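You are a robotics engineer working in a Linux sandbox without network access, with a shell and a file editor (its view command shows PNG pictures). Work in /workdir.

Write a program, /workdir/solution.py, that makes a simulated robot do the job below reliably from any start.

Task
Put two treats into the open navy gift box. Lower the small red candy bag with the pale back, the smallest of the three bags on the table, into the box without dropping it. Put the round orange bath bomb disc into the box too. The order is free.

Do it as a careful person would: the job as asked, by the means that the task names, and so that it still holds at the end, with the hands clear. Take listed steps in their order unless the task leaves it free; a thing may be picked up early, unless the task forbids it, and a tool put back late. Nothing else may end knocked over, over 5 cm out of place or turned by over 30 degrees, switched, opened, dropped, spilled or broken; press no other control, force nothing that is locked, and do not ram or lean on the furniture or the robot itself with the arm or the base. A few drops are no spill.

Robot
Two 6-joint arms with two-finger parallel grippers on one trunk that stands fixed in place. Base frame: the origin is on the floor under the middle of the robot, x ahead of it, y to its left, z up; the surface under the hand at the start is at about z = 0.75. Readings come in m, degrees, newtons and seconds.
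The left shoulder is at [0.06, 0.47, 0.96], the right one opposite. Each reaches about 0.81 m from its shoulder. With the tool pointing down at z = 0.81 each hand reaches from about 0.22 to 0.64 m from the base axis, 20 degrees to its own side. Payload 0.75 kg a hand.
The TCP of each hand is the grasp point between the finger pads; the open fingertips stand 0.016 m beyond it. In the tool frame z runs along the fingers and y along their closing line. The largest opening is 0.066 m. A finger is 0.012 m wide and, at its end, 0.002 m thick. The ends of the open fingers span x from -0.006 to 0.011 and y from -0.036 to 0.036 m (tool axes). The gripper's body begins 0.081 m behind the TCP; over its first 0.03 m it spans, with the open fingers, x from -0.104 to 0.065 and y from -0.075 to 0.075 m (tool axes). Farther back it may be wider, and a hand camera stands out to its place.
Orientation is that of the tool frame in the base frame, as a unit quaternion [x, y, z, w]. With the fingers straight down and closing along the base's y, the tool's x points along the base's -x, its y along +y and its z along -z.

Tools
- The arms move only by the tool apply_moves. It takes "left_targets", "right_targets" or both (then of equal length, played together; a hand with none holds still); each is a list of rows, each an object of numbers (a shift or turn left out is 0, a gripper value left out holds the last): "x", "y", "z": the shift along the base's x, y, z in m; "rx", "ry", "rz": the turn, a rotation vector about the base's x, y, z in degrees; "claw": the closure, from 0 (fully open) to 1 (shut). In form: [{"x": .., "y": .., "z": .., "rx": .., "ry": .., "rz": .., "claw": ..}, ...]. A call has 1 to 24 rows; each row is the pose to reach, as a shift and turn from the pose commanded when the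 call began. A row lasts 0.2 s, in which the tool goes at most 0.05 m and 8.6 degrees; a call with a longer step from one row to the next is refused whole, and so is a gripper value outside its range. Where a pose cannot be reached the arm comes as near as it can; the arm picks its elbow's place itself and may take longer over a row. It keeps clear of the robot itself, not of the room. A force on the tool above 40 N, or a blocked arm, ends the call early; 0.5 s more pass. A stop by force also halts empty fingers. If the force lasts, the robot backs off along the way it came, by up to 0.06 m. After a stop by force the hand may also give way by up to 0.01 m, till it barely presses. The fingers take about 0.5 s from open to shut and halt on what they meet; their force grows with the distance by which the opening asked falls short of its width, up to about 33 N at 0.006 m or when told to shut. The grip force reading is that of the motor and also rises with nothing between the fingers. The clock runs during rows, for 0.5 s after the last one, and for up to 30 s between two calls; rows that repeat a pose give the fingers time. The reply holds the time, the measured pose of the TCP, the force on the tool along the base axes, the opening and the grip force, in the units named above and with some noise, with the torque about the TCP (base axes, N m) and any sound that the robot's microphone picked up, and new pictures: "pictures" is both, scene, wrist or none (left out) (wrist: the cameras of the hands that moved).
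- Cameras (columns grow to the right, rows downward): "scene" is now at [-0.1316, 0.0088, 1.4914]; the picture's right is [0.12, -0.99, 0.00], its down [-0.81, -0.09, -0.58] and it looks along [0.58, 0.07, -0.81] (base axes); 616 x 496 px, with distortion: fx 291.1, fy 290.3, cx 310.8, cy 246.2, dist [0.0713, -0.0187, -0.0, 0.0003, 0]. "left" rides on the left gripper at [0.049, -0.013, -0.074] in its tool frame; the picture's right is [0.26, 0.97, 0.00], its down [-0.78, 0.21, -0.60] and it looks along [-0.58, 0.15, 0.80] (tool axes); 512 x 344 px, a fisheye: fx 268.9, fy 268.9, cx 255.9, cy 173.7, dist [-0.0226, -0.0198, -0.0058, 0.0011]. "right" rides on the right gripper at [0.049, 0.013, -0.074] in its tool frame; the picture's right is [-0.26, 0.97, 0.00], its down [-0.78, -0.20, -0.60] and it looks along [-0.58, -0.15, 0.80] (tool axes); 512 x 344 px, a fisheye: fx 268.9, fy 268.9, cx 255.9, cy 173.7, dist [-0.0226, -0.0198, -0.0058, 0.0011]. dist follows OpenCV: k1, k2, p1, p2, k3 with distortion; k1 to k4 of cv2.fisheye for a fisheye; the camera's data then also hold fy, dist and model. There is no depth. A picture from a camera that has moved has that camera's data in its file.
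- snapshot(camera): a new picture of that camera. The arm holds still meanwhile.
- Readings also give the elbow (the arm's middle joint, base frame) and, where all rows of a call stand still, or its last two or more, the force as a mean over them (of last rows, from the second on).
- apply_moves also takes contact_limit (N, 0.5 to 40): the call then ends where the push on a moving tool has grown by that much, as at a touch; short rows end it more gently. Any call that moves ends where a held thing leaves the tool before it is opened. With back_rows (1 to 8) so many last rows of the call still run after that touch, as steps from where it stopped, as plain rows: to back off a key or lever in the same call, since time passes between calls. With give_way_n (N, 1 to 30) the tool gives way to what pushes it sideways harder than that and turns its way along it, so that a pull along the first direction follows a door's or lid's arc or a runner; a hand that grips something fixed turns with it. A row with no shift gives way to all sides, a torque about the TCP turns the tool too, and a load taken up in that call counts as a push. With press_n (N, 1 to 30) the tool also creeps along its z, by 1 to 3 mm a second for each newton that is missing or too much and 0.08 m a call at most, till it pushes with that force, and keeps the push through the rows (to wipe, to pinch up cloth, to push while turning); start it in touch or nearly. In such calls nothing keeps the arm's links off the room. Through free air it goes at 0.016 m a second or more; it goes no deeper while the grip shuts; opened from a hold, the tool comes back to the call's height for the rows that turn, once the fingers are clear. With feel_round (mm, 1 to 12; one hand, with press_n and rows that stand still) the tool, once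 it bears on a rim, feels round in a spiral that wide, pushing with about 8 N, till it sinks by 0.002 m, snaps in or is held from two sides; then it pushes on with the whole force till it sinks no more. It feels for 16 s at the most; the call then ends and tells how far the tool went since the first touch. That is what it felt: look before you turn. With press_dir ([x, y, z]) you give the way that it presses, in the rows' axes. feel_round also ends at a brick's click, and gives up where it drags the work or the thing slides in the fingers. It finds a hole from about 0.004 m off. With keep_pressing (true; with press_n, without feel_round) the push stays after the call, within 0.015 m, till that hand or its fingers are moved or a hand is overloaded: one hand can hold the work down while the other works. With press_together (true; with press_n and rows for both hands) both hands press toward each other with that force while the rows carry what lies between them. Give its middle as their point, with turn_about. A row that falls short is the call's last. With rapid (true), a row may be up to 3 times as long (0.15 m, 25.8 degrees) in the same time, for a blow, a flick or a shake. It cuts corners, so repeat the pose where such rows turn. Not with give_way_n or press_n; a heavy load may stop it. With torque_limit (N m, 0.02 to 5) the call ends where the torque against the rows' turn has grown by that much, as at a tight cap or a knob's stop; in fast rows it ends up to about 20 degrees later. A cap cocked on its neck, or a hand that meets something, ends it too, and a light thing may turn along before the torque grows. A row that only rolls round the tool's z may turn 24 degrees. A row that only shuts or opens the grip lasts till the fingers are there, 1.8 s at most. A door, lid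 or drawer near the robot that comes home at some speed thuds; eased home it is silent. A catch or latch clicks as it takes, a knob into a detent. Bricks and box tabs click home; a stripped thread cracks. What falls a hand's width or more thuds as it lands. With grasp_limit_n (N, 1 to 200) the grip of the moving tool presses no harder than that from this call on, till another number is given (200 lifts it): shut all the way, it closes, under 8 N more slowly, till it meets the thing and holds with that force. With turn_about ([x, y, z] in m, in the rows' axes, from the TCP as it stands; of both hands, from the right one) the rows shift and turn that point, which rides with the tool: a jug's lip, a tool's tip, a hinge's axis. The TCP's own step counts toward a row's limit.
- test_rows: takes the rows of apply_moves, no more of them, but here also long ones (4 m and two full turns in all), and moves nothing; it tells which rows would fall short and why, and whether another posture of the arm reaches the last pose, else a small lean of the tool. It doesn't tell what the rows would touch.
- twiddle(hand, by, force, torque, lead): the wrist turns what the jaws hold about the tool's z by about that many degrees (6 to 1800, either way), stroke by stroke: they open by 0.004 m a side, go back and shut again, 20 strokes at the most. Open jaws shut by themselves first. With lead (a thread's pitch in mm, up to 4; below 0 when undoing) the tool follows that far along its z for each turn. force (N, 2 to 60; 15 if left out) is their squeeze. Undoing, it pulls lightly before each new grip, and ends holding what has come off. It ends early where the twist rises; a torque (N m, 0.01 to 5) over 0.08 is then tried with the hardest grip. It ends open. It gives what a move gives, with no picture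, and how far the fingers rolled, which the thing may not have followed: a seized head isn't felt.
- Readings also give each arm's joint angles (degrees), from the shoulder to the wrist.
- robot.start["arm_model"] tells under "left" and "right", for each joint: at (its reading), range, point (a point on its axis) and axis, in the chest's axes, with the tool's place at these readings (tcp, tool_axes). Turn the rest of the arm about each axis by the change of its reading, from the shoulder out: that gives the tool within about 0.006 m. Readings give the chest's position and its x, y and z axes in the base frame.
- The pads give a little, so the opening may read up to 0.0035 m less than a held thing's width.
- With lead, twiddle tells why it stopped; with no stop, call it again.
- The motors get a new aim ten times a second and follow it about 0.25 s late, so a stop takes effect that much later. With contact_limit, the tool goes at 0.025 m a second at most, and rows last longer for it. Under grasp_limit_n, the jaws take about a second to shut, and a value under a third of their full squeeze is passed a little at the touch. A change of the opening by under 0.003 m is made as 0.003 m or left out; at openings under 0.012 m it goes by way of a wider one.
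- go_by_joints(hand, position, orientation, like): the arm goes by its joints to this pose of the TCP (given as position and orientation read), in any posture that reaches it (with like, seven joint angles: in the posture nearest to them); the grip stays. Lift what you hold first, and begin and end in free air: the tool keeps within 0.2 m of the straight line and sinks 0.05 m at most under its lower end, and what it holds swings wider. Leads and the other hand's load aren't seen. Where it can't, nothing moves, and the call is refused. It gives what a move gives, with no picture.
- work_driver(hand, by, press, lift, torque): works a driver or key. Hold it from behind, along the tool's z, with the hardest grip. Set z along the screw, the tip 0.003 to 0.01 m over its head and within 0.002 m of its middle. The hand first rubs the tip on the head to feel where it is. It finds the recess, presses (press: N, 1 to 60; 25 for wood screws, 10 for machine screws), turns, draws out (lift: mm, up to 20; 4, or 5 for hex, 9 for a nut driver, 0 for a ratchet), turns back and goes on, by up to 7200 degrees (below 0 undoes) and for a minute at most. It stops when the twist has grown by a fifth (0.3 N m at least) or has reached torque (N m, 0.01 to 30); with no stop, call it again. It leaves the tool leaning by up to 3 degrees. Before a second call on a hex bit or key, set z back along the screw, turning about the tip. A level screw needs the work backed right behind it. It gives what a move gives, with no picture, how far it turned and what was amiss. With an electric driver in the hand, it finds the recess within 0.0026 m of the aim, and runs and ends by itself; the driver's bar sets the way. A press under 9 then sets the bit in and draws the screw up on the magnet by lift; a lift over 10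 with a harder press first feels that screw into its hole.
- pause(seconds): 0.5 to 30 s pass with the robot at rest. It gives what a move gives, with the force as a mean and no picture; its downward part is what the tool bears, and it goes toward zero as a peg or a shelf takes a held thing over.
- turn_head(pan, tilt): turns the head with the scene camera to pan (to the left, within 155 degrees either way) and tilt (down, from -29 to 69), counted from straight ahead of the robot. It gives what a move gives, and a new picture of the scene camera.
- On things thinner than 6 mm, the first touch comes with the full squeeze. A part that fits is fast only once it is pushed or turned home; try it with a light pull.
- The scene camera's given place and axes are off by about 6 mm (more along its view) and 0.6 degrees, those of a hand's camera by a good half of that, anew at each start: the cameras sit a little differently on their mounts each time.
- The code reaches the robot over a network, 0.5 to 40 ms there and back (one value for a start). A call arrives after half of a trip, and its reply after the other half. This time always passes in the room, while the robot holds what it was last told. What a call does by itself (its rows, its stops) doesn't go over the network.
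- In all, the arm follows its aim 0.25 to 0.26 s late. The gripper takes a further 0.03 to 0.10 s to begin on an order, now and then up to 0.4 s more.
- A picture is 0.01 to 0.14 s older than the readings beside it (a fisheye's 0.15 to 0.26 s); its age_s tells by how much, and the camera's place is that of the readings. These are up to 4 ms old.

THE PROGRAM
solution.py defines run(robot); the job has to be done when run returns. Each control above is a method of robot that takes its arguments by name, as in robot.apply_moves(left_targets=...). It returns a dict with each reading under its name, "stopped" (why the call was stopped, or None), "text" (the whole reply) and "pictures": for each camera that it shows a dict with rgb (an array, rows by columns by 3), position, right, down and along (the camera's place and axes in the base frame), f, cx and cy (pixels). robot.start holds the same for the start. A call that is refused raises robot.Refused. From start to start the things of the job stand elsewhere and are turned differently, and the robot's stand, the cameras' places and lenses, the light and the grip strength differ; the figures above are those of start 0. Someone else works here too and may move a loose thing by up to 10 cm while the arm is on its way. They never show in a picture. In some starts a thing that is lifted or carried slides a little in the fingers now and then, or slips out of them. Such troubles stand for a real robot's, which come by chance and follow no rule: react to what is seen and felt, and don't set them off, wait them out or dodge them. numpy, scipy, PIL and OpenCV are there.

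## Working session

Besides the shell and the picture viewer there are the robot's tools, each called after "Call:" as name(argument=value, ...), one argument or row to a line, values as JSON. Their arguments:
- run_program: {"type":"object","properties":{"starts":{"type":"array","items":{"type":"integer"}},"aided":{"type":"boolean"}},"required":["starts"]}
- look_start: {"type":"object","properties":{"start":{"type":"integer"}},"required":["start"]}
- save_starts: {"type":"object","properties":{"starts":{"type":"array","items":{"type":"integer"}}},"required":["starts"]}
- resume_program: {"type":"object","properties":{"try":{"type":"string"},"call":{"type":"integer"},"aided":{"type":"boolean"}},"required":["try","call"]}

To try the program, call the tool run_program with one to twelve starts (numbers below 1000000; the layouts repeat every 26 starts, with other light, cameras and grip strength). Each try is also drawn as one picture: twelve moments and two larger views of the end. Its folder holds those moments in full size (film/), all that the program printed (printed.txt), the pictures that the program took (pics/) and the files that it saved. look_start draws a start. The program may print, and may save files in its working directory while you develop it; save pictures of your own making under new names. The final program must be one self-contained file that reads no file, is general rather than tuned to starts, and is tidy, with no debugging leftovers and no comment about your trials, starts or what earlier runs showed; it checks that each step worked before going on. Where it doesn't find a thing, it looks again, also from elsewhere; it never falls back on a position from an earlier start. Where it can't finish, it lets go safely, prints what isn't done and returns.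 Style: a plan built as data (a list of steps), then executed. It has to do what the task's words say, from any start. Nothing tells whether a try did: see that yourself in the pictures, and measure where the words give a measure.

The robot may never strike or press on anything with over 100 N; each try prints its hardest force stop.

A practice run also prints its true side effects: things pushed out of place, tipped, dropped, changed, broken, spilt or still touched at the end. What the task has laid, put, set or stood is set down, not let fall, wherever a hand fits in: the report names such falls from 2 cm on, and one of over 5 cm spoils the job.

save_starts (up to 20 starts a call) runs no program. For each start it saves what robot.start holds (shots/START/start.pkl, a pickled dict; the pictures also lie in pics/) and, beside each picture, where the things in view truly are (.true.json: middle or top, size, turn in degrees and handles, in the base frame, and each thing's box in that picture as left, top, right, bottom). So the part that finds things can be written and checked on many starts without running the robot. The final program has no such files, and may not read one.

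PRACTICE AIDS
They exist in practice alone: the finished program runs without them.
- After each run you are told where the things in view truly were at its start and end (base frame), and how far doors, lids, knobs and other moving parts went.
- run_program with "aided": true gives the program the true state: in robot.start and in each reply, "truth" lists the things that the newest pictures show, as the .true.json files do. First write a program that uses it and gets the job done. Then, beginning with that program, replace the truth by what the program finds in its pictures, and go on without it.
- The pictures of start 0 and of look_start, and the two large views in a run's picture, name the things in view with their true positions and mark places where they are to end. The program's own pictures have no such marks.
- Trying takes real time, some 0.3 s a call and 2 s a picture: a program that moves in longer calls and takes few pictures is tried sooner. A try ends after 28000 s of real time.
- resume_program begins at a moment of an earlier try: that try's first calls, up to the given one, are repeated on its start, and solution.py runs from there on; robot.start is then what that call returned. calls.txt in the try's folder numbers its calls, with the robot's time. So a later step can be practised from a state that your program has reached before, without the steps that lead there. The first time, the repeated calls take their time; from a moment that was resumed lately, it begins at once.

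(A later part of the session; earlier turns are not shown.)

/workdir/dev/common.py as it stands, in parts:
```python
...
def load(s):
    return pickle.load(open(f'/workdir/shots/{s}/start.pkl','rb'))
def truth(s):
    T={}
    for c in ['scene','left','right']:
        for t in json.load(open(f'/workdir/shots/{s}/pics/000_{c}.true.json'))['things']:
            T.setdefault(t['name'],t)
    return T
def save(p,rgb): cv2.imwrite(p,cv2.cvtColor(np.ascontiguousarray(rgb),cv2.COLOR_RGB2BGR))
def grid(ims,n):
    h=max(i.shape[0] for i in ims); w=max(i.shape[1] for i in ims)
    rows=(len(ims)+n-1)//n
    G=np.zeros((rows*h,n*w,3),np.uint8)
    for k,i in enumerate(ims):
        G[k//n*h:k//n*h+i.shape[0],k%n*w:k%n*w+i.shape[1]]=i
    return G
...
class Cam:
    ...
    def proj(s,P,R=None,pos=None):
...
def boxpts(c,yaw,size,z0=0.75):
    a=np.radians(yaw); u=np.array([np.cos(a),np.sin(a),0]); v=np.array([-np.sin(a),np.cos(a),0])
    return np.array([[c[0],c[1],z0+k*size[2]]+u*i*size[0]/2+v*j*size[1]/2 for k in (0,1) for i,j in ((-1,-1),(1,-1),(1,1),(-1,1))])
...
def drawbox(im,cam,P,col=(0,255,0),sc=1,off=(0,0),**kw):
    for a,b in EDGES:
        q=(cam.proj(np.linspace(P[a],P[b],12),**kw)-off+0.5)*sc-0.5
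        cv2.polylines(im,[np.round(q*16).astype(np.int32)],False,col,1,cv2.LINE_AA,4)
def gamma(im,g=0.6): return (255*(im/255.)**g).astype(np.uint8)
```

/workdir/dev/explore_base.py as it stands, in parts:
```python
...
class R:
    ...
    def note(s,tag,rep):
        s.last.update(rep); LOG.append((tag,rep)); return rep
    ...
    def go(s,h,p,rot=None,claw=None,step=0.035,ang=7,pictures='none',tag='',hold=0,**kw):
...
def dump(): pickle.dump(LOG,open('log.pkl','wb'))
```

```bash
cd /workdir/dev; cat > kinerr.py <<'E'
from common import *
from scipy.optimize import least_squares
from scipy.ndimage import map_coordinates
SIZE=(0.173,0.157,0.131)
def finger_mask(cam,p,R,w,grow=0.004):
    m=np.zeros(cam.rgb.shape[:2],np.uint8)
    prof=[(0.016,-0.003,0.009,0,0.002),(-0.035,-0.017,0.023,0.003,0.021),(-0.05,-0.023,0.032,0.004,0.025),(-0.065,-0.025,0.032,0.005,0.026)]
    for sg in(-1,1):
        rings=[np.array([[x,sg*(w/2+y),z] for x,y in((a-grow,c-grow),(b+grow,c-grow),(b+grow,d+grow),(a-grow,d+grow))]) for z,a,b,c,d in prof]
        rings[0][:,2]+=grow
        fine=[r for A,B in zip(rings,rings[1:]) for r in np.linspace(A,B,6)]
        for A,B in zip(fine,fine[1:]):
            q=cam.proj(p+R.apply(np.r_[A,B])); cv2.fillConvexPoly(m,cv2.convexHull(np.round(q).astype(np.int32)),1)
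    yy,xx=np.mgrid[:m.shape[0],:m.shape[1]]
    m[np.hypot(xx-cam.K[0,2],yy-cam.K[1,2])>245]=1
    return m
FACES=[(0,3,2,1),(4,5,6,7),(0,1,5,4),(1,2,6,5),(2,3,7,6),(3,0,4,7)]
def outline(P,eye):
    c=P.mean(0); E={}
    for f in FACES:
        m=P[list(f)].mean(0)
        if (m-c)@(eye-m)>0:
            for a,b in zip(f,f[1:]+f[:1]):
                if (b,a) in E: del E[(b,a)]
                else: E[(a,b)]=1
    return list(E)
def fit(cam,p,R,w,P,verbose=False):
    mask=finger_mask(cam,p,R,w); G=np.log(cam.rgb[...,1].astype(float)+25)
    def pose(x):
        D=Rot.from_rotvec(x[:3]); return D.as_matrix()@cam.R, p+x[3:]+D.apply(cam.pos-p)
    def samples(x):
        Rc,pc=pose(x); X=[];N=[]
        for a,b in outline(P,pc):
            S=P[a]+np.linspace(.06,.94,20)[:,None]*(P[b]-P[a]); t=cam.proj(S+1e-3*(P[b]-P[a]),Rc,pc)-cam.proj(S,Rc,pc)
            n=np.c_[-t[:,1],t[:,0]]; X.append(S);N.append(n/np.linalg.norm(n,axis=1)[:,None])
        X=np.vstack(X);N=np.vstack(N); q=cam.proj(X,Rc,pc); return X,N,q
    look=lambda I,q,o=1,c=0:map_coordinates(I,[q[...,1],q[...,0]],order=o,cval=c)
    Gb=cv2.GaussianBlur(G,(0,0),2); best=None
    for ry in np.radians(np.arange(-9,9.1,1)):
      for rx in np.radians(np.arange(-9,9.1,1)):
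        for rz in np.radians([-4,0,4]):
            x=np.r_[rx,ry,rz,0,0,0]; X,N,q=samples(x); ok=(look(mask,q+4*N,0,1)==0)&(look(mask,q-4*N,0,1)==0)
            sc=np.clip(look(Gb,q+4*N)-look(Gb,q-4*N),-1,1)[ok].sum()
            if best is None or sc>best[0]: best=(sc,x)
    x=best[1]; Gs=cv2.GaussianBlur(cam.rgb[...,1].astype(float),(0,0),0.8)
    for rng in (8,6,4,3,3):
        X,N,q=samples(x); s=np.arange(-rng,rng+.01,.25)
        Q=q[:,None]+s[None,:,None]*N[:,None]; a=look(Gs,Q+N[:,None]);b=look(Gs,Q-N[:,None]); g=a-b
        k=g.argmax(1); i=np.arange(len(q)); ok=(look(mask,Q,0,1).max(1)==0)&(g[i,k]>35)&(k>0)&(k<len(s)-1)
        tq=Q[i,k]
        f=lambda x:np.r_[((cam.proj(X[ok],*pose(x))-tq[ok])*N[ok]).sum(1)/1.0,x[:3]/0.1,x[3:]/0.02]
        r=least_squares(f,x,loss='cauchy'); x=r.x
    J=r.jac; cov=np.linalg.inv(J.T@J); res=f(x)[:-6]
    return x,np.sqrt(np.diag(cov)),(np.abs(res)<1).sum(),len(res),pose(x),mask
if __name__=='__main__':
  ims=[]
  for h in('left','right'):
    for s in range(26):
        S=load(s);T=truth(s)['navy gift box']; cam=Cam(S['pictures'][h]); p=np.array(S[h+'_position']);R=Rot.from_quat(S[h+'_orientation'])
        P=boxpts(T['centre'],T['yaw'],SIZE)
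        x,sd,n,m,(Rc,pc),mask=fit(cam,p,R,0.066,P)
        print(h,s,np.round(np.degrees(x[:3]),1),np.round(x[3:]*1000),'sd',np.round(np.degrees(sd[:3]),1),np.round(sd[3:]*1000),n,m)
        im=gamma(cam.rgb); im[mask>0]//=2; drawbox(im,cam,P,(255,0,0)); drawbox(im,cam,P,R=Rc,pos=pc)
        if s in(1,2,3,4,13,24): ims.append(im)
  save('g0.png',grid(ims,4))
E
time python3 kinerr.py
```

```text
left 0 [ 1.1 11.7 -2.1] [ -6. -28.  66.] sd [0.7 2.5 3.5] [22. 14. 18.] 31 32
left 1 [ 1.2 -3.  -1.5] [ 3. -0. -4.] sd [2.9 1.9 0.7] [12. 15.  9.] 34 34
left 2 [-1.1  2.1 -0.1] [  3.   7. -33.] sd [0.9 0.9 0.7] [5. 5. 4.] 35 36
left 3 [ 0.4 -1.5  5.7] [ 6.  3. -8.] sd [1.9 0.9 0.4] [ 5. 10.  4.] 45 45
left 4 [ 0.2  4.1 -1.4] [ -2. -30.  -1.] sd [0.9 3.6 1. ] [20.  7. 20.] 37 38
left 5 [-2.6  4.4  2. ] [ -2. -48.   3.] sd [0.8 3.1 1.2] [20.  9. 20.] 37 40
left 6 [-0.1 -1.2 -1.7] [-4.  9. -9.] sd [0.7 0.9 0.7] [5. 6. 4.] 51 52
left 7 [2.1 5.5 0.1] [ -4. -52. 104.] sd [0.8 3.4 2.3] [21. 13. 31.] 35 35
left 8 [ 2.1 -4.2 -2.3] [  5.  -2. -17.] sd [1.4 1.5 0.8] [7. 8. 4.] 36 37
left 9 [ 1.2  3.  -0.2] [  4. -54. -25.] sd [1.1 3.8 1.6] [19. 12. 15.] 41 45
left 10 [ 0.8 -0.6 -5.4] [ 13. -30.  -6.] sd [1.  2.8 1.2] [14. 12. 18.] 54 54
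left 11 [ 2.6 -3.5  3. ] [-4.  3. -1.] sd [2.5 1.3 0.6] [ 8. 14.  5.] 46 46
left 12 [-0.1 -0.8 -0. ] [  4. -37.  -0.] sd [1.4 1.3 4. ] [16.  9. 20.] 24 25
left 13 [ 7.4  5.9 -0.3] [ 40. -70.  -4.] sd [1.  0.6 0.8] [5. 6. 3.] 50 61
left 14 [-1.5 -4.7 -4.7] [ -9.  -1. -30.] sd [1.6 1.9 0.7] [9. 9. 5.] 41 47
left 15 [0.8 1.1 2.1] [ -3.  -2. -24.] sd [3.  1.9 3.2] [12. 17. 12.] 21 21
left 16 [  1.3 -18.5  -9.2] [-263.   17.   16.] sd [1.2 2.8 1.9] [23. 20. 27.] 47 47
left 17 [-0.7 12.  -4.2] [ -9.  -0. 132.] sd [0.8 2.2 0.9] [26.  9. 26.] 38 48
left 18 [ 3.1  1.  -1.7] [ -1. -49.  -1.] sd [1.2 2.5 1.9] [19. 16. 19.] 33 36
left 19 [ 1.5 -2.3  2.9] [ 13. -46.  -1.] sd [0.9 3.3 1.4] [15. 11. 16.] 43 45
left 20 [ 0.2 -9.8 -6.6] [-215.   -2.   15.] sd [0.9 3.7 1.6] [23. 16. 32.] 48 51
left 21 [3.1 0.2 3.9] [ 13. -53.  -1.] sd [1.1 2.1 3.8] [16. 13.  4.] 22 23
left 22 [5.4 4.5 0.7] [ 22. -82.  -6.] sd [1.3 1.3 1. ] [ 7.  7. 15.] 24 31
left 23 [ 0.  0. -0.] [0. 0. 0.] sd [5.7 5.7 5.7] [20. 20. 20.] 0 0
left 24 [2.  9.5 2.8] [ 57. -43.   3.] sd [0.7 0.9 0.7] [5. 4. 3.] 45 57
left 25 [  3.4 -25.8   3.5] [-806. -198.    4.] sd [1.2 1.2 0.9] [21. 22. 21.] 69 71
right 0 [ 1.1  0.3 -1.9] [9. 7. 0.] sd [0.6 1.7 0.8] [10.  4.  7.] 37 37
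right 1 [ 1.3 -0.5 -0.7] [-0.  2.  8.] sd [3.1 1.7 0.6] [20. 18.  3.] 31 31
right 2 [-1.9 -2.4  0. ] [ 6. -4.  2.] sd [0.4 0.6 0.4] [3. 2. 3.] 70 70
right 3 [-0.6 -1.1  3.4] [ 9.  1. -5.] sd [0.6 2.5 0.4] [14.  3.  8.] 43 46
right 4 [-1.  -2.4 -0.9] [ 3. -1. -2.] sd [0.5 0.7 0.4] [3. 3. 5.] 71 71
right 5 [-0.8 -0.1 -0.6] [10.  4.  6.] sd [0.7 2.5 0.7] [13.  4. 10.] 33 37
right 6 [-1.7 -3.1  2.8] [-4.  2. -0.] sd [2.3 1.4 1.3] [ 9. 19. 19.] 29 29
right 7 [-0.5  2.7 -4.4] [-10.  -7.   8.] sd [0.6 1.8 0.7] [10.  3.  6.] 38 38
right 8 [-1.9 -1.3 -1.5] [ 4. -4. -2.] sd [0.4 0.5 0.4] [3. 2. 2.] 73 73
right 9 [-0.7  0.8  0.1] [11. -3.  0.] sd [0.5 1.3 0.7] [6. 3. 5.] 42 43
right 10 [-3.3 -0.5  3.5] [-3.  9.  1.] sd [1.  2.2 2.4] [ 9. 19. 17.] 31 31
right 11 [ 3.6 -0.7  0.2] [ -8. -15.   7.] sd [1.6 1.3 0.8] [ 7. 11.  9.] 35 45
right 12 [-1.3 -0.1 -2.2] [-5. -6.  8.] sd [0.4 0.5 0.5] [3. 2. 2.] 71 71
right 13 [1.7 0.1 3.8] [-10.   2.   0.] sd [0.4 0.6 0.4] [3. 2. 2.] 72 72
right 14 [-5.8 -1.4 10.6] [ 2. -6. -2.] sd [4.4 6.2 4.5] [20. 23. 20.] 2 3
right 15 [ 2.3 -0.1 -5.1] [-7.  1.  6.] sd [0.5 0.8 0.4] [4. 3. 5.] 65 65
right 16 [ 2.8 -0.9 -1.1] [-8.  8.  2.] sd [0.6 2.4 0.6] [ 9.  5. 16.] 42 42
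right 17 [-1.8 -2.8  1.6] [5. 1. 5.] sd [0.7 3.  0.9] [20.  5. 20.] 30 31
right 18 [-1.9 -2.1  0.5] [-3.  8.  2.] sd [0.6 2.4 0.9] [ 9.  6. 17.] 37 37
right 19 [ 0.6  1.  -1.6] [-3. -5. -9.] sd [0.6 1.9 0.6] [ 7.  4. 12.] 40 41
right 20 [0.6 1.4 2. ] [ 12. -17.   2.] sd [0.7 2.6 1.1] [13.  6. 14.] 37 38
right 21 [ 0.2 -0.9 -2.5] [0. 0. 5.] sd [0.4 0.4 0.3] [2. 2. 1.] 84 86
right 22 [-2.8 -1.1 -2.6] [ 3. -6.  5.] sd [0.5 0.8 0.6] [4. 3. 5.] 58 59
right 23 [ 0.5  3.3 -3.3] [ 15. -14.  -7.] sd [0.5 0.8 0.9] [4. 4. 3.] 51 51
right 24 [ 2.1 -0.1 -2.3] [10.  6. -7.] sd [0.5 0.7 0.5] [4. 3. 2.] 59 61
right 25 [-0.8  0.9  2.3] [-2. 41. -1.] sd [0.9 2.8 5.3] [20. 32. 19.] 24 24
real	0m27.534s
user	0m27.497s
sys	0m0.187s
```

View /workdir/dev/g0.png

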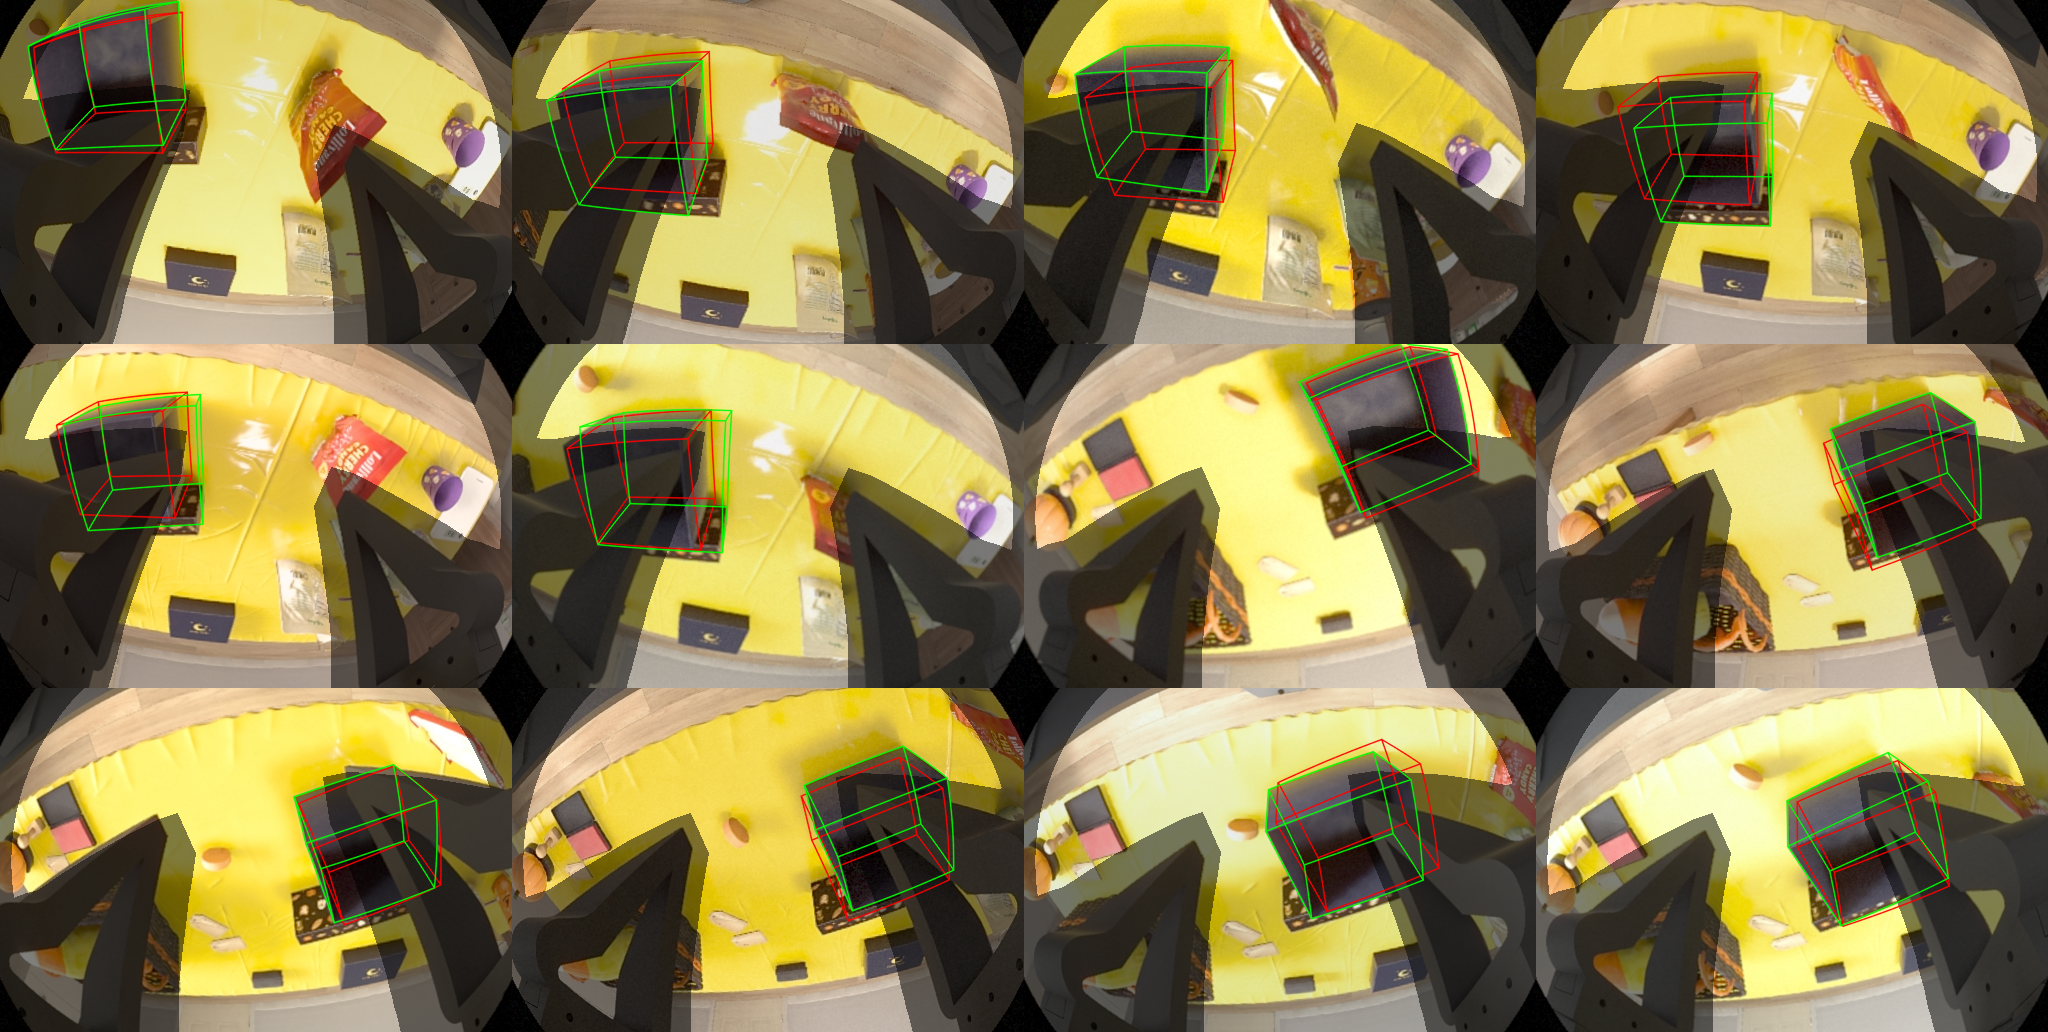

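```bash
cd /workdir/dev; cat > plan0.py <<'E'
from common import *
def hullpts(rings,step=0.009):
    out=[]
    rings=[np.array(r,float) for r in rings]
    def seg(a,b): return np.linspace(a,b,max(2,int(np.ceil(np.abs(b-a).max()/step))+1))
    for A,B in zip(rings,rings[1:]):
        for r in seg(A,B):
            for e in seg(r[[0,1]],r[[3,2]]):
                out.append(seg(e[0],e[1]))
    return np.vstack(out)
def ringz(z,a,b,c,d): return [[a,c,z],[b,c,z],[b,d,z],[a,d,z]]
def ringy(y,pts): return [[x,y,z] for x,z in pts]
def grip(w,side):
    P=[]
    for sg in(-1,1):
        P.append(hullpts([ringz(z,a,b,sg*(w/2+c),sg*(w/2+d)) for z,a,b,c,d in[(0.016,-0.004,0.009,0,0.002),(-0.033,-0.017,0.022,0.003,0.021),(-0.055,-0.024,0.031,0.004,0.025),(-0.08,-0.018,0.025,0.005,0.026)]]))
    r=lambda y,a,b:ringy(y,[(a,-.081),(b,-.081),(b,-.105),(a,-.105)])
    P.append(hullpts([r(-.075,-.016,.024),r(-.02,-.03,.037),r(.02,-.03,.037),r(.075,-.016,.024)]))
    P.append(hullpts([ringy(y,[(-.102,-.097),(-.06,-.114),(-.07,-.14),(-.112,-.122)]) for y in(-.022,.022)]))
    P.append(hullpts([ringy(y,[(-.06,-.114),(-.03,-.1),(-.03,-.12),(-.06,-.125)]) for y in(-.015,.015)]))
    P.append(hullpts([ringz(z,-.03,.03,-.02,.02) for z in(-.105,-.16)]))
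    P.append(hullpts([ringy(side*y,[(.03,-.082),(.056,-.069),(.066,-.081),(.056,-.092)]) for y in(.004,.024)]))
    return np.vstack(P)
def down(yaw): return Rot.from_euler('z',yaw,degrees=True)*Rot.from_quat([0,1,0,0])
HU,HV=0.085,0.077
def best(box,yaw,h,margin=0.009,reach=0.592,out=0.024):
    sh=np.array([0.06,0.47*(1 if h=='left' else -1),0.96]); G=grip(0.028,-1 if h=='left' else 1)
    G=np.vstack([G]+[[[0.003+0.025*np.cos(t),y,out+0.025*np.sin(t)]] for t in np.arange(0,6.28,.4) for y in(-.008,.008)])
    az=np.arctan2(*(np.array(box)-sh[:2])[::-1]); B=Rot.from_euler('z',yaw,degrees=True)
    uv=np.array([[u,v] for u in np.arange(-.06,.061,.006) for v in np.arange(-.054,.055,.006)]); res=[]
    for tilt in(0,5,10,15,20,25,30,35):
      for da in((0,) if tilt==0 else(-45,-20,0,20,45)):
        a=az+np.radians(da); L=Rot.from_rotvec(np.radians(tilt)*np.array([np.sin(a),-np.cos(a),0]))
        for y in np.arange(-165,166,7.5):
            R=L*down(np.degrees(az)+y); g=(B.inv()*R).apply(G)
            xy=B.apply(np.c_[uv,0*uv[:,0]])[:,:2]+box; wr=-0.2*R.apply([0,0,1])
            ok=np.linalg.norm(np.c_[xy,np.full(len(xy),0.83)]+wr-sh,axis=1)<reach
            if not ok.any(): continue
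            d=np.maximum(np.abs(uv[ok,0,None]+g[:,0])-HU,np.abs(uv[ok,1,None]+g[:,1])-HV)
            z=np.where(np.abs(d)<margin,0.881+0.003-g[:,2],np.where(d>0,0.86-g[:,2],0.753-g[:,2])).max(1)
            k=z.argmin(); fall=z[k]+g[:,2].min()-0.753
            res.append((fall+tilt*1e-4,round(fall*1000),tilt,da,y,uv[ok][k].round(3)))
    return min(res,key=lambda r:r[0])[1:] if res else None
if __name__=='__main__':
  print(len(grip(0.03,1)))
  for s in (0,2,3,4,5,6,7,9,10,11,16,17,18,19,20,22,25):
    T=truth(s)['navy gift box']; print(s,'R',best(T['centre'][:2],T['yaw'],'right'),'L',best(T['centre'][:2],T['yaw'],'left'),flush=True)
E
time python3 plan0.py
```

```text
1992
0 R (15, 15, -20, np.float64(142.5), array([-0.03,  0.03])) L (0, 5, 20, np.float64(157.5), array([ 0.012, -0.018]))
2 R (0, 10, 0, np.float64(135.0), array([0.012, 0.024])) L (0, 0, 0, np.float64(-157.5), array([-0., -0.]))
3 R (0, 15, 0, np.float64(135.0), array([0.018, 0.018])) L (0, 0, 0, np.float64(-120.0), array([-0.  ,  0.03]))
4 R (22, 20, -20, np.float64(135.0), array([-0.024,  0.024])) L (0, 0, 0, np.float64(-165.0), array([-0., -0.]))
5 R (34, 30, -20, np.float64(142.5), array([-0.024,  0.012])) L (0, 0, 0, np.float64(-165.0), array([-0., -0.]))
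6 R (90, 35, 0, np.float64(135.0), array([-0.048,  0.054])) L (0, 0, 0, np.float64(-135.0), array([-0., -0.]))
7 R (0, 0, 0, np.float64(150.0), array([-0.   ,  0.012])) L (19, 20, -20, np.float64(150.0), array([0.03 , 0.018]))
9 R (0, 0, 0, np.float64(150.0), array([-0.  ,  0.03])) L (32, 30, -20, np.float64(157.5), array([0.018, 0.018]))
10 R (63, 35, 0, np.float64(157.5), array([-0.024,  0.03 ])) L (31, 30, -20, np.float64(157.5), array([0.012, 0.012]))
11 R (32, 30, -20, np.float64(150.0), array([-0.018,  0.006])) L (0, 0, 0, np.float64(-165.0), array([-0., -0.]))
16 R (44, 35, 0, np.float64(157.5), array([-0.012,  0.012])) L (15, 15, -20, np.float64(142.5), array([0.036, 0.018]))
17 R (75, 35, 0, np.float64(-150.0), array([-0.054,  0.018])) L (0, 0, 0, np.float64(-165.0), array([-0.   ,  0.006]))
18 R (49, 35, 0, np.float64(150.0), array([-0.018,  0.018])) L (20, 20, -20, np.float64(142.5), array([0.03 , 0.018]))
19 R (14, 15, -20, np.float64(150.0), array([-0.03 ,  0.024])) L (18, 20, -20, np.float64(157.5), array([0.018, 0.018]))
20 R (26, 25, -20, np.float64(150.0), array([-0.024,  0.018])) L (0, 35, -20, np.float64(-75.0), array([-0.036, -0.018]))
22 R (15, 15, -20, np.float64(142.5), array([-0.024,  0.024])) L (0, 0, 0, np.float64(-157.5), array([-0., -0.]))
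25 R (68, 35, 0, np.float64(157.5), array([-0.024,  0.036])) L (0, 0, 0, np.float64(-165.0), array([-0., -0.]))
real	1m50.340s
user	1m25.662s
sys	0m24.839s
```

```bash
cd /workdir; cat dev/explore_base.py > solution.py; cat >> solution.py <<'E'
def run(robot):
    r=R(robot)
    T={t['name']:t for t in robot.start['truth']}
    def upd(rep):
        for t in rep.get('truth',[]): T[t['name']]=t
    def az(h,p): return np.degrees(np.arctan2(p[1]-(0.47 if h=='left' else -0.47),p[0]-0.06))
    def wrap(a,c,m=360): return c+(a-c+m/2)%m-m/2
    def lean(h,p,t):
        a=np.radians(az(h,p)); return t*np.array([np.sin(a),-np.cos(a),0])
    try:
        r.go('left',[0.28,0.50,1.10],down(0))
        r.go('right',[0.28,-0.50,1.10],down(0))
        upd(r.note('survey',robot.turn_head(pan=0,tilt=48)))
        b=np.array(T['bath bomb disc']['centre']); A=az('right',b); d=np.hypot(b[0]-0.06,b[1]+0.47); t=max(0,(d-0.55)*300)
        a=wrap(T['bath bomb disc']['yaw'],A,180)
        r.go('right',[b[0],b[1],0.95],down(a,lean('right',b,t)))
        bx=np.array(T['navy gift box']['centre']); near=np.hypot(*(bx-b)[:2])<0.2
        for z,yaw in ((0.89,a),(0.84 if near else 0.825,a),(0.84,a+20)):
            b=np.array(T['bath bomb disc']['centre'])
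            upd(r.go('right',[b[0],b[1],z],down(yaw,lean('right',b,t)),pictures='both' if z==0.89 else 'wrist',tag='disc'))
        r.go('right',[b[0],b[1],0.97],down(a,lean('right',b,t)))
        bx=np.array(T['navy gift box']['centre']); A=az('right',bx); d=np.hypot(bx[0]-0.06,bx[1]+0.47); t=min(45,max(0,(d-0.57)*300))
        r.go('right',[b[0],b[1],0.97],down(A+70,lean('right',bx,t)),claw=0.75)
        for yaw in (140,90):
            p=[bx[0]-0.02,bx[1]-0.02,0.96]
            upd(r.go('right',p,down(A+yaw,lean('right',bx,t)),pictures='both',tag='box'))
        r.go('right',[0.28,-0.50,1.10],down(0))
        b=np.array(T['candy bag']['centre']); A=az('left',b); a=wrap(T['candy bag']['yaw'],A,180)
        r.go('left',[b[0],b[1],1.05],down(a))
        for z,yaw,t in ((1.0,a,0),(0.96,a,0),(0.96,a,30),(0.97,a+40,0)):
            b=np.array(T['candy bag']['centre']); ax=np.array([-np.sin(np.radians(a)),np.cos(np.radians(a)),0])
            upd(r.go('left',[b[0],b[1],z],down(yaw,ax*t),pictures='wrist',tag='bag'))
    finally: dump()
E
```

```text
(no output)
```

Call:
run_program(
  starts=[1,2,4,8,9,10,13,14,17,22,23,24],
  aided=true,
)

```text
start 1: the program ran to its end; ended at 34 s after 18 calls; force stops 0; side effects: none; picture: runs/005_start1/film.png
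truly, at the start (base frame, m): candy bag middle [0.405, 0.277, 0.835], turned -15.0 degrees; navy gift box middle [0.389, -0.016, 0.816], turned 102.0 degrees; bath bomb disc middle [0.329, -0.201, 0.773], turned -133.0 degrees; bath bomb box flap middle [0.472, 0.122, 0.803], turned to 0.0 degrees (shut 0.0, open 150.0); black bath bomb box middle [0.497, -0.002, 0.804], turned 101.0 degrees; ink pad lid middle [0.312, -0.46, 0.753], turned to 180.0 degrees (shut 0.0, open 180.0); ink pad middle [0.384, -0.46, 0.757], turned 90.0 degrees; pouch of crispy chocolates middle [0.55, 0.465, 0.845], turned 78.0 degrees
truly, at the end (base frame, m): candy bag middle [0.405, 0.277, 0.835], turned -15.0 degrees; navy gift box middle [0.389, -0.016, 0.816], turned 102.0 degrees; bath bomb disc middle [0.329, -0.201, 0.773], turned -133.0 degrees; bath bomb box flap middle [0.472, 0.122, 0.803], turned to 0.0 degrees (shut 0.0, open 150.0); pouch of crispy chocolates middle [0.55, 0.465, 0.845], turned 78.0 degrees; pouch of peanut butter cups middle [0.695, 0.375, 0.847], turned 68.0 degrees; black bath bomb box middle [0.497, -0.002, 0.804], turned 101.0 degrees; boo stamp middle [0.335, -0.56, 0.786], turned 100.0 degrees; ink pad lid middle [0.312, -0.46, 0.753], turned to 180.0 degrees (shut 0.0, open 180.0); ink pad middle [0.384, -0.46, 0.757], turned 90.0 degrees; pumpkin lamp middle [0.375, -0.7, 0.824], turned 90.0 degrees; treat tub middle [0.375, 0.605, 0.785], turned 90.0 degrees; wooden gift tag middle [0.445, -0.565, 0.752], turned 84.0 degrees; candy jar lid middle [0.55, 0.65, 0.862], turned 90.0 degrees; candy corn plush toy middle [0.695, -0.54, 0.843]; tumbler lid middle [0.715, 0.565, 0.92], turned 100.0 degrees
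truly, parts that move: bath bomb box flap turns from 0 (shut) to 150 (open) degrees: 0 at the start, 0 to 0 on the way, 0 at the end; ink pad lid turns from 0 (shut) to 180 (open) degrees: 180 at the start, 180 to 180 on the way, 180 at the end
 left err [ 2.8 -0.8  0.9] [-0.6  0.3 -0.2] F [8.6, 0.7, 2.8] w 0.066 0.2 t 2.5
 right err [2.  0.7 0.5] [0.7 0.6 0. ] F [8.6, 0.5, 2.3] w 0.066 0.1 t 5.3
 right err [-5.5 -6.   1.1] [ 0.  -0.1 -0.7] F [-9.2, -9.8, -0.7] w 0.066 0.0 t 9.1
disc right err [1.6 5.2 4.3] [ 0.4 -0.6  0.3] F [2.4, 2.2, 6.9] w 0.066 0.0 t 10.0
disc right err [ 0.6 -0.3  0. ] [ 0.3 -0.   0.6] F [2.1, 2.9, 6.7] w 0.066 0.1 t 11.0
disc right err [ 0.5 -1.5 -2.1] [-0.3 -0.  -0.8] F [-1.5, -2.5, 2.1] w 0.066 0.0 t 12.1
 right err [  2.5  -2.1 -18. ] [-1.3  1.3  0.9] F [-0.8, -0.3, -9.2] w 0.066 0.0 t 13.4
 right err [-3.2  2.1  4.6] [ 0.   3.  -0.3] F [-1.4, -1.2, -9.2] w 0.0168 0.0 t 16.1
box right err [ 0.5 -3.7  8.7] [ 1.5  1.7 -0.4] F [-14.3, -20.3, -7.0] w 0.0168 0.0 t 18.9
box right err [1.4 3.2 0.8] [-0.8 -0.3  0.8] F [0.5, -0.7, 3.8] w 0.0168 0.0 t 21.2
 right err [ 1.7  2.8 -1.2] [-0.9  1.7  0.3] F [1.3, -0.7, -8.6] w 0.0168 0.1 t 26.6
 left err [-0.9  3.1 -1.4] [ 0.3 -0.   0.1] F [-13.5, 7.7, -7.5] w 0.066 0.1 t 28.8
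bag left err [ 1.  -0.3  9. ] [-0.1 -0.8 -0.1] F [2.1, -0.4, 6.5] w 0.066 0.0 t 29.7
bag left err [-0.3 -0.8  0.4] [-0.2 -0.1 -0.1] F [2.1, -1.2, 6.7] w 0.066 0.0 t 30.6
bag left err [-2.7 -0.2 -6.7] [ 0.3  0.5 -0.1] F [-19.1, 8.5, -4.3] w 0.066 0.2 t 32.1
bag left err [  2.3  -1.2 -10. ] [0.9 1.1 0.1] F [16.9, -8.3, 1.5] w 0.066 0.2 t 34.3

start 2: the program ran to its end; ended at 36 s after 18 calls; force stops 0; side effects: none; picture: runs/005_start2/film.png
truly, at the start (base frame, m): candy bag middle [0.355, 0.274, 0.835], turned -98.0 degrees; navy gift box middle [0.438, 0.034, 0.816], turned 102.0 degrees; bath bomb disc middle [0.34, -0.264, 0.773], turned 95.0 degrees; bath bomb box flap middle [0.52, 0.172, 0.803], turned to 0.0 degrees (shut 0.0, open 150.0); black bath bomb box middle [0.545, 0.048, 0.804], turned 101.0 degrees
truly, at the end (base frame, m): candy bag middle [0.355, 0.274, 0.835], turned -98.0 degrees; navy gift box middle [0.438, 0.034, 0.816], turned 102.0 degrees; bath bomb disc middle [0.34, -0.264, 0.773], turned 95.0 degrees; bath bomb box flap middle [0.52, 0.172, 0.803], turned to 0.0 degrees (shut 0.0, open 150.0); black bath bomb box middle [0.545, 0.048, 0.804], turned 101.0 degrees; boo stamp middle [0.385, -0.51, 0.786], turned 100.0 degrees; pumpkin lamp middle [0.425, -0.65, 0.824], turned 90.0 degrees; pouch of crispy chocolates middle [0.6, 0.515, 0.845], turned 78.0 degrees; ink pad lid middle [0.362, -0.41, 0.753], turned to 180.0 degrees (shut 0.0, open 180.0); ink pad middle [0.434, -0.41, 0.757], turned 90.0 degrees; wooden gift tag middle [0.495, -0.515, 0.752], turned 84.0 degrees; treat tub middle [0.425, 0.655, 0.785], turned 90.0 degrees; pouch of peanut butter cups middle [0.744, 0.425,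 0.847], turned 68.0 degrees
truly, parts that move: bath bomb box flap turns from 0 (shut) to 150 (open) degrees: 0 at the start, 0 to 0 on the way, 0 at the end; ink pad lid turns from 0 (shut) to 180 (open) degrees: 180 at the start, 180 to 180 on the way, 180 at the end
 left err [ 3.  -2.  -0.6] [-0.6  0.8 -0.2] F [8.2, 1.2, -0.1] w 0.066 0.0 t 2.5
 right err [-0.3 -0.1  0.6] [0.9 0.8 0. ] F [-1.2, -0.3, -8.3] w 0.066 0.0 t 5.5
 right err [-6.3 -5.2  4.4] [ 0.8  1.2 -0.4] F [-10.5, -7.6, -3.0] w 0.066 0.0 t 9.9
disc right err [3.6 7.7 6.3] [ 0.6 -0.7  0.4] F [1.9, 1.6, 7.0] w 0.066 0.1 t 10.8
disc right err [ 0.9 -0.6 -0.5] [ 0.1 -0.2  0.4] F [2.0, 1.6, 5.4] w 0.066 0.0 t 11.9
disc right err [ -5.6  -6.  -15.9] [-1.5  2.1 -0.7] F [-1.6, -1.5, -8.6] w 0.066 0.0 t 13.2
 right err [ 6.8  2.6 -2.6] [-0.8 -0.5  0.4] F [0.5, -0.6, -9.6] w 0.066 0.0 t 14.7
 right err [2.  3.3 6.1] [ 0.7  0.4 -0.1] F [11.0, 7.9, 2.3] w 0.0166 0.1 t 16.2
box right err [-2.1 -3.6  1.5] [1.  1.7 0.3] F [-14.5, -20.5, -6.6] w 0.0166 0.2 t 18.9
box right err [-0.4  0.5 -0.2] [-1.2 -0.7  0.3] F [-12.1, -17.0, -3.5] w 0.0166 0.0 t 21.1
 right err [ 4.   0.9 -1.8] [-1.   1.4  0.3] F [1.5, 0.5, -9.8] w 0.0166 0.0 t 26.6
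 left err [-5.7  4.1  1.6] [-0.6  1.   0.5] F [-9.9, 7.2, -5.4] w 0.066 0.1 t 30.1
bag left err [ 4.9 -0.4  5. ] [-0.4 -0.6 -0.1] F [2.6, -0.3, 5.8] w 0.066 0.0 t 31.0
bag left err [ 1.7 -1.  -1.5] [-0.  -0.2 -0.3] F [1.2, 0.0, 6.5] w 0.066 0.1 t 31.9
bag left err [-5.1 -0.3 -3.5] [-0.4  0.6  0.1] F [-9.6, 11.6, -3.1] w 0.066 0.1 t 33.5
bag left err [ 2.3 -1.7 -8.1] [ 2.3  1.2 -0.6] F [12.3, -9.7, 2.3] w 0.066 0.0 t 35.6

start 4: the program ran to its end; ended at 36 s after 18 calls; force stops 0; side effects: none; picture: runs/005_start4/film.png
truly, at the start (base frame, m): candy bag middle [0.332, 0.296, 0.835], turned 49.0 degrees; navy gift box middle [0.464, 0.084, 0.816], turned 102.0 degrees; bath bomb disc middle [0.448, -0.139, 0.773], turned -157.0 degrees; bath bomb box flap middle [0.577, 0.206, 0.803], turned to 0.0 degrees (shut 0.0, open 150.0); black bath bomb box middle [0.602, 0.082, 0.804], turned 101.0 degrees
truly, at the end (base frame, m): candy bag middle [0.332, 0.296, 0.835], turned 49.0 degrees; navy gift box middle [0.464, 0.084, 0.816], turned 102.0 degrees; bath bomb disc middle [0.448, -0.139, 0.773], turned -157.0 degrees; pouch of crispy chocolates middle [0.55, 0.465, 0.845], turned 78.0 degrees; bath bomb box flap middle [0.577, 0.206, 0.803], turned to 0.0 degrees (shut 0.0, open 150.0); boo stamp middle [0.335, -0.56, 0.786], turned 100.0 degrees; ink pad lid middle [0.312, -0.46, 0.753], turned to 180.0 degrees (shut 0.0, open 180.0); treat tub middle [0.375, 0.605, 0.785], turned 90.0 degrees; ink pad middle [0.384, -0.46, 0.757], turned 90.0 degrees; pumpkin lamp middle [0.375, -0.7, 0.824], turned 90.0 degrees; black bath bomb box middle [0.602, 0.082, 0.804], turned 101.0 degrees; wooden gift tag middle [0.445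, -0.565, 0.752], turned 84.0 degrees; pouch of peanut butter cups middle [0.695, 0.375, 0.847], turned 68.0 degrees; candy corn plush toy middle [0.695, -0.54, 0.843]; candy jar lid middle [0.55, 0.65, 0.862], turned 90.0 degrees; candy jar middle [0.55, 0.65, 0.807], turned 90.0 degrees
truly, parts that move: bath bomb box flap turns from 0 (shut) to 150 (open) degrees: 0 at the start, 0 to 0 on the way, 0 at the end; ink pad lid turns from 0 (shut) to 180 (open) degrees: 180 at the start, 180 to 180 on the way, 180 at the end
 left err [3.2 0.2 2.7] [-0.9  0.1  0. ] F [6.8, -0.5, 1.5] w 0.0661 0.1 t 2.3
 right err [0.1 0.9 3.2] [1.1 1.1 0.1] F [1.1, 1.1, -7.4] w 0.0661 0.1 t 5.6
 right err [-3.  -3.1  1.3] [ 0.4 -0.7 -0.2] F [-15.6, -13.7, -5.2] w 0.0661 0.1 t 9.9
disc right err [2.4 2.1 4.8] [ 0.  -0.6  0.2] F [2.3, 3.0, 5.5] w 0.0661 0.1 t 10.8
disc right err [-1.3  0.4  0.3] [-0.3  0.2  0.2] F [3.5, 2.5, 5.5] w 0.0661 0.0 t 11.7
disc right err [ -4.9  -2.7 -16.9] [-0.7  1.3 -0.1] F [0.9, 1.7, -3.1] w 0.0661 0.0 t 12.8
 right err [  5.7   1.3 -10.3] [-1.4  0.6  0.1] F [0.7, -0.7, -7.6] w 0.0661 0.0 t 14.3
 right err [-0.4  2.5  7.7] [-0.   3.8  2. ] F [14.8, 10.8, 0.5] w 0.0161 0.1 t 18.1
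box right err [ 0.2 -3.8  9.9] [0.9 1.4 1.1] F [-15.8, -21.1, -5.4] w 0.0161 0.1 t 20.8
box right err [0.  0.3 1.6] [-0.9 -0.7 -0.1] F [-5.2, -9.5, 0.9] w 0.0161 0.2 t 22.9
 right err [1.4 3.7 2.1] [-1.4  1.3  0.2] F [-0.1, 1.6, -8.8] w 0.0161 0.1 t 28.3
 left err [-4.6  3.4 -1.1] [ 1.2  0.4 -0.6] F [-10.0, 7.2, -6.0] w 0.0661 0.2 t 30.2
bag left err [ 2.5 -3.4  5.5] [-0.1 -0.8  0. ] F [1.9, -1.6, 5.4] w 0.0661 0.1 t 31.2
bag left err [-0.4 -0.3 -0.5] [ 0.  -0.1  0.2] F [1.8, -2.1, 6.7] w 0.0661 0.1 t 32.1
bag left err [-2.2  1.1 -5.1] [0.6 0.3 0.1] F [-13.7, 2.1, -3.1] w 0.0661 0.0 t 33.6
bag left err [ 0.8  1.1 -8.7] [ 0.2  1.1 -0.5] F [-1.4, 2.2, -9.3] w 0.0661 0.1 t 35.8

start 8: the program ran to its end; ended at 35 s after 18 calls; force stops 0; side effects: none; picture: runs/005_start8/film.png
truly, at the start (base frame, m): candy bag middle [0.344, 0.231, 0.835], turned 98.0 degrees; navy gift box middle [0.423, -0.016, 0.816], turned 102.0 degrees; bath bomb disc middle [0.343, -0.213, 0.773], turned -79.0 degrees; bath bomb box flap middle [0.506, 0.122, 0.803], turned to 0.0 degrees (shut 0.0, open 150.0); black bath bomb box middle [0.531, -0.002, 0.804], turned 101.0 degrees
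truly, at the end (base frame, m): candy bag middle [0.344, 0.231, 0.835], turned 98.0 degrees; navy gift box middle [0.423, -0.016, 0.816], turned 102.0 degrees; bath bomb disc middle [0.343, -0.213, 0.773], turned -79.0 degrees; bath bomb box flap middle [0.506, 0.122, 0.803], turned to 0.0 degrees (shut 0.0, open 150.0); pouch of crispy chocolates middle [0.55, 0.465, 0.845], turned 78.0 degrees; boo stamp middle [0.335, -0.56, 0.786], turned 100.0 degrees; black bath bomb box middle [0.531, -0.002, 0.804], turned 101.0 degrees; ink pad lid middle [0.312, -0.46, 0.753], turned to 180.0 degrees (shut 0.0, open 180.0); ink pad middle [0.384, -0.46, 0.757], turned 90.0 degrees; pumpkin lamp middle [0.375, -0.7, 0.824], turned 90.0 degrees; wooden gift tag middle [0.445, -0.565, 0.752], turned 84.0 degrees; pouch of peanut butter cups middle [0.695, 0.375, 0.847], turned 68.0 degrees; treat tub middle [0.375, 0.605, 0.785], turned 90.0 degrees; candy corn plush toy middle [0.695, -0.54, 0.843]
truly, parts that move: bath bomb box flap turns from 0 (shut) to 150 (open) degrees: 0 at the start, 0 to 0 on the way, 0 at the end; ink pad lid turns from 0 (shut) to 180 (open) degrees: 180 at the start, 180 to 180 on the way, 180 at the end
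 left err [-0.3 -0.9  0.9] [-0.9  0.6 -0.1] F [0.5, -0.9, -8.9] w 0.066 0.0 t 3.0
 right err [0.3 0.5 0.8] [ 0.8  0.5 -0.2] F [-2.9, 1.6, -9.7] w 0.066 0.0 t 6.0
 right err [-3.  -5.3  0.9] [ 0.3  0.9 -0.1] F [-10.5, -8.9, -1.8] w 0.066 0.0 t 10.6
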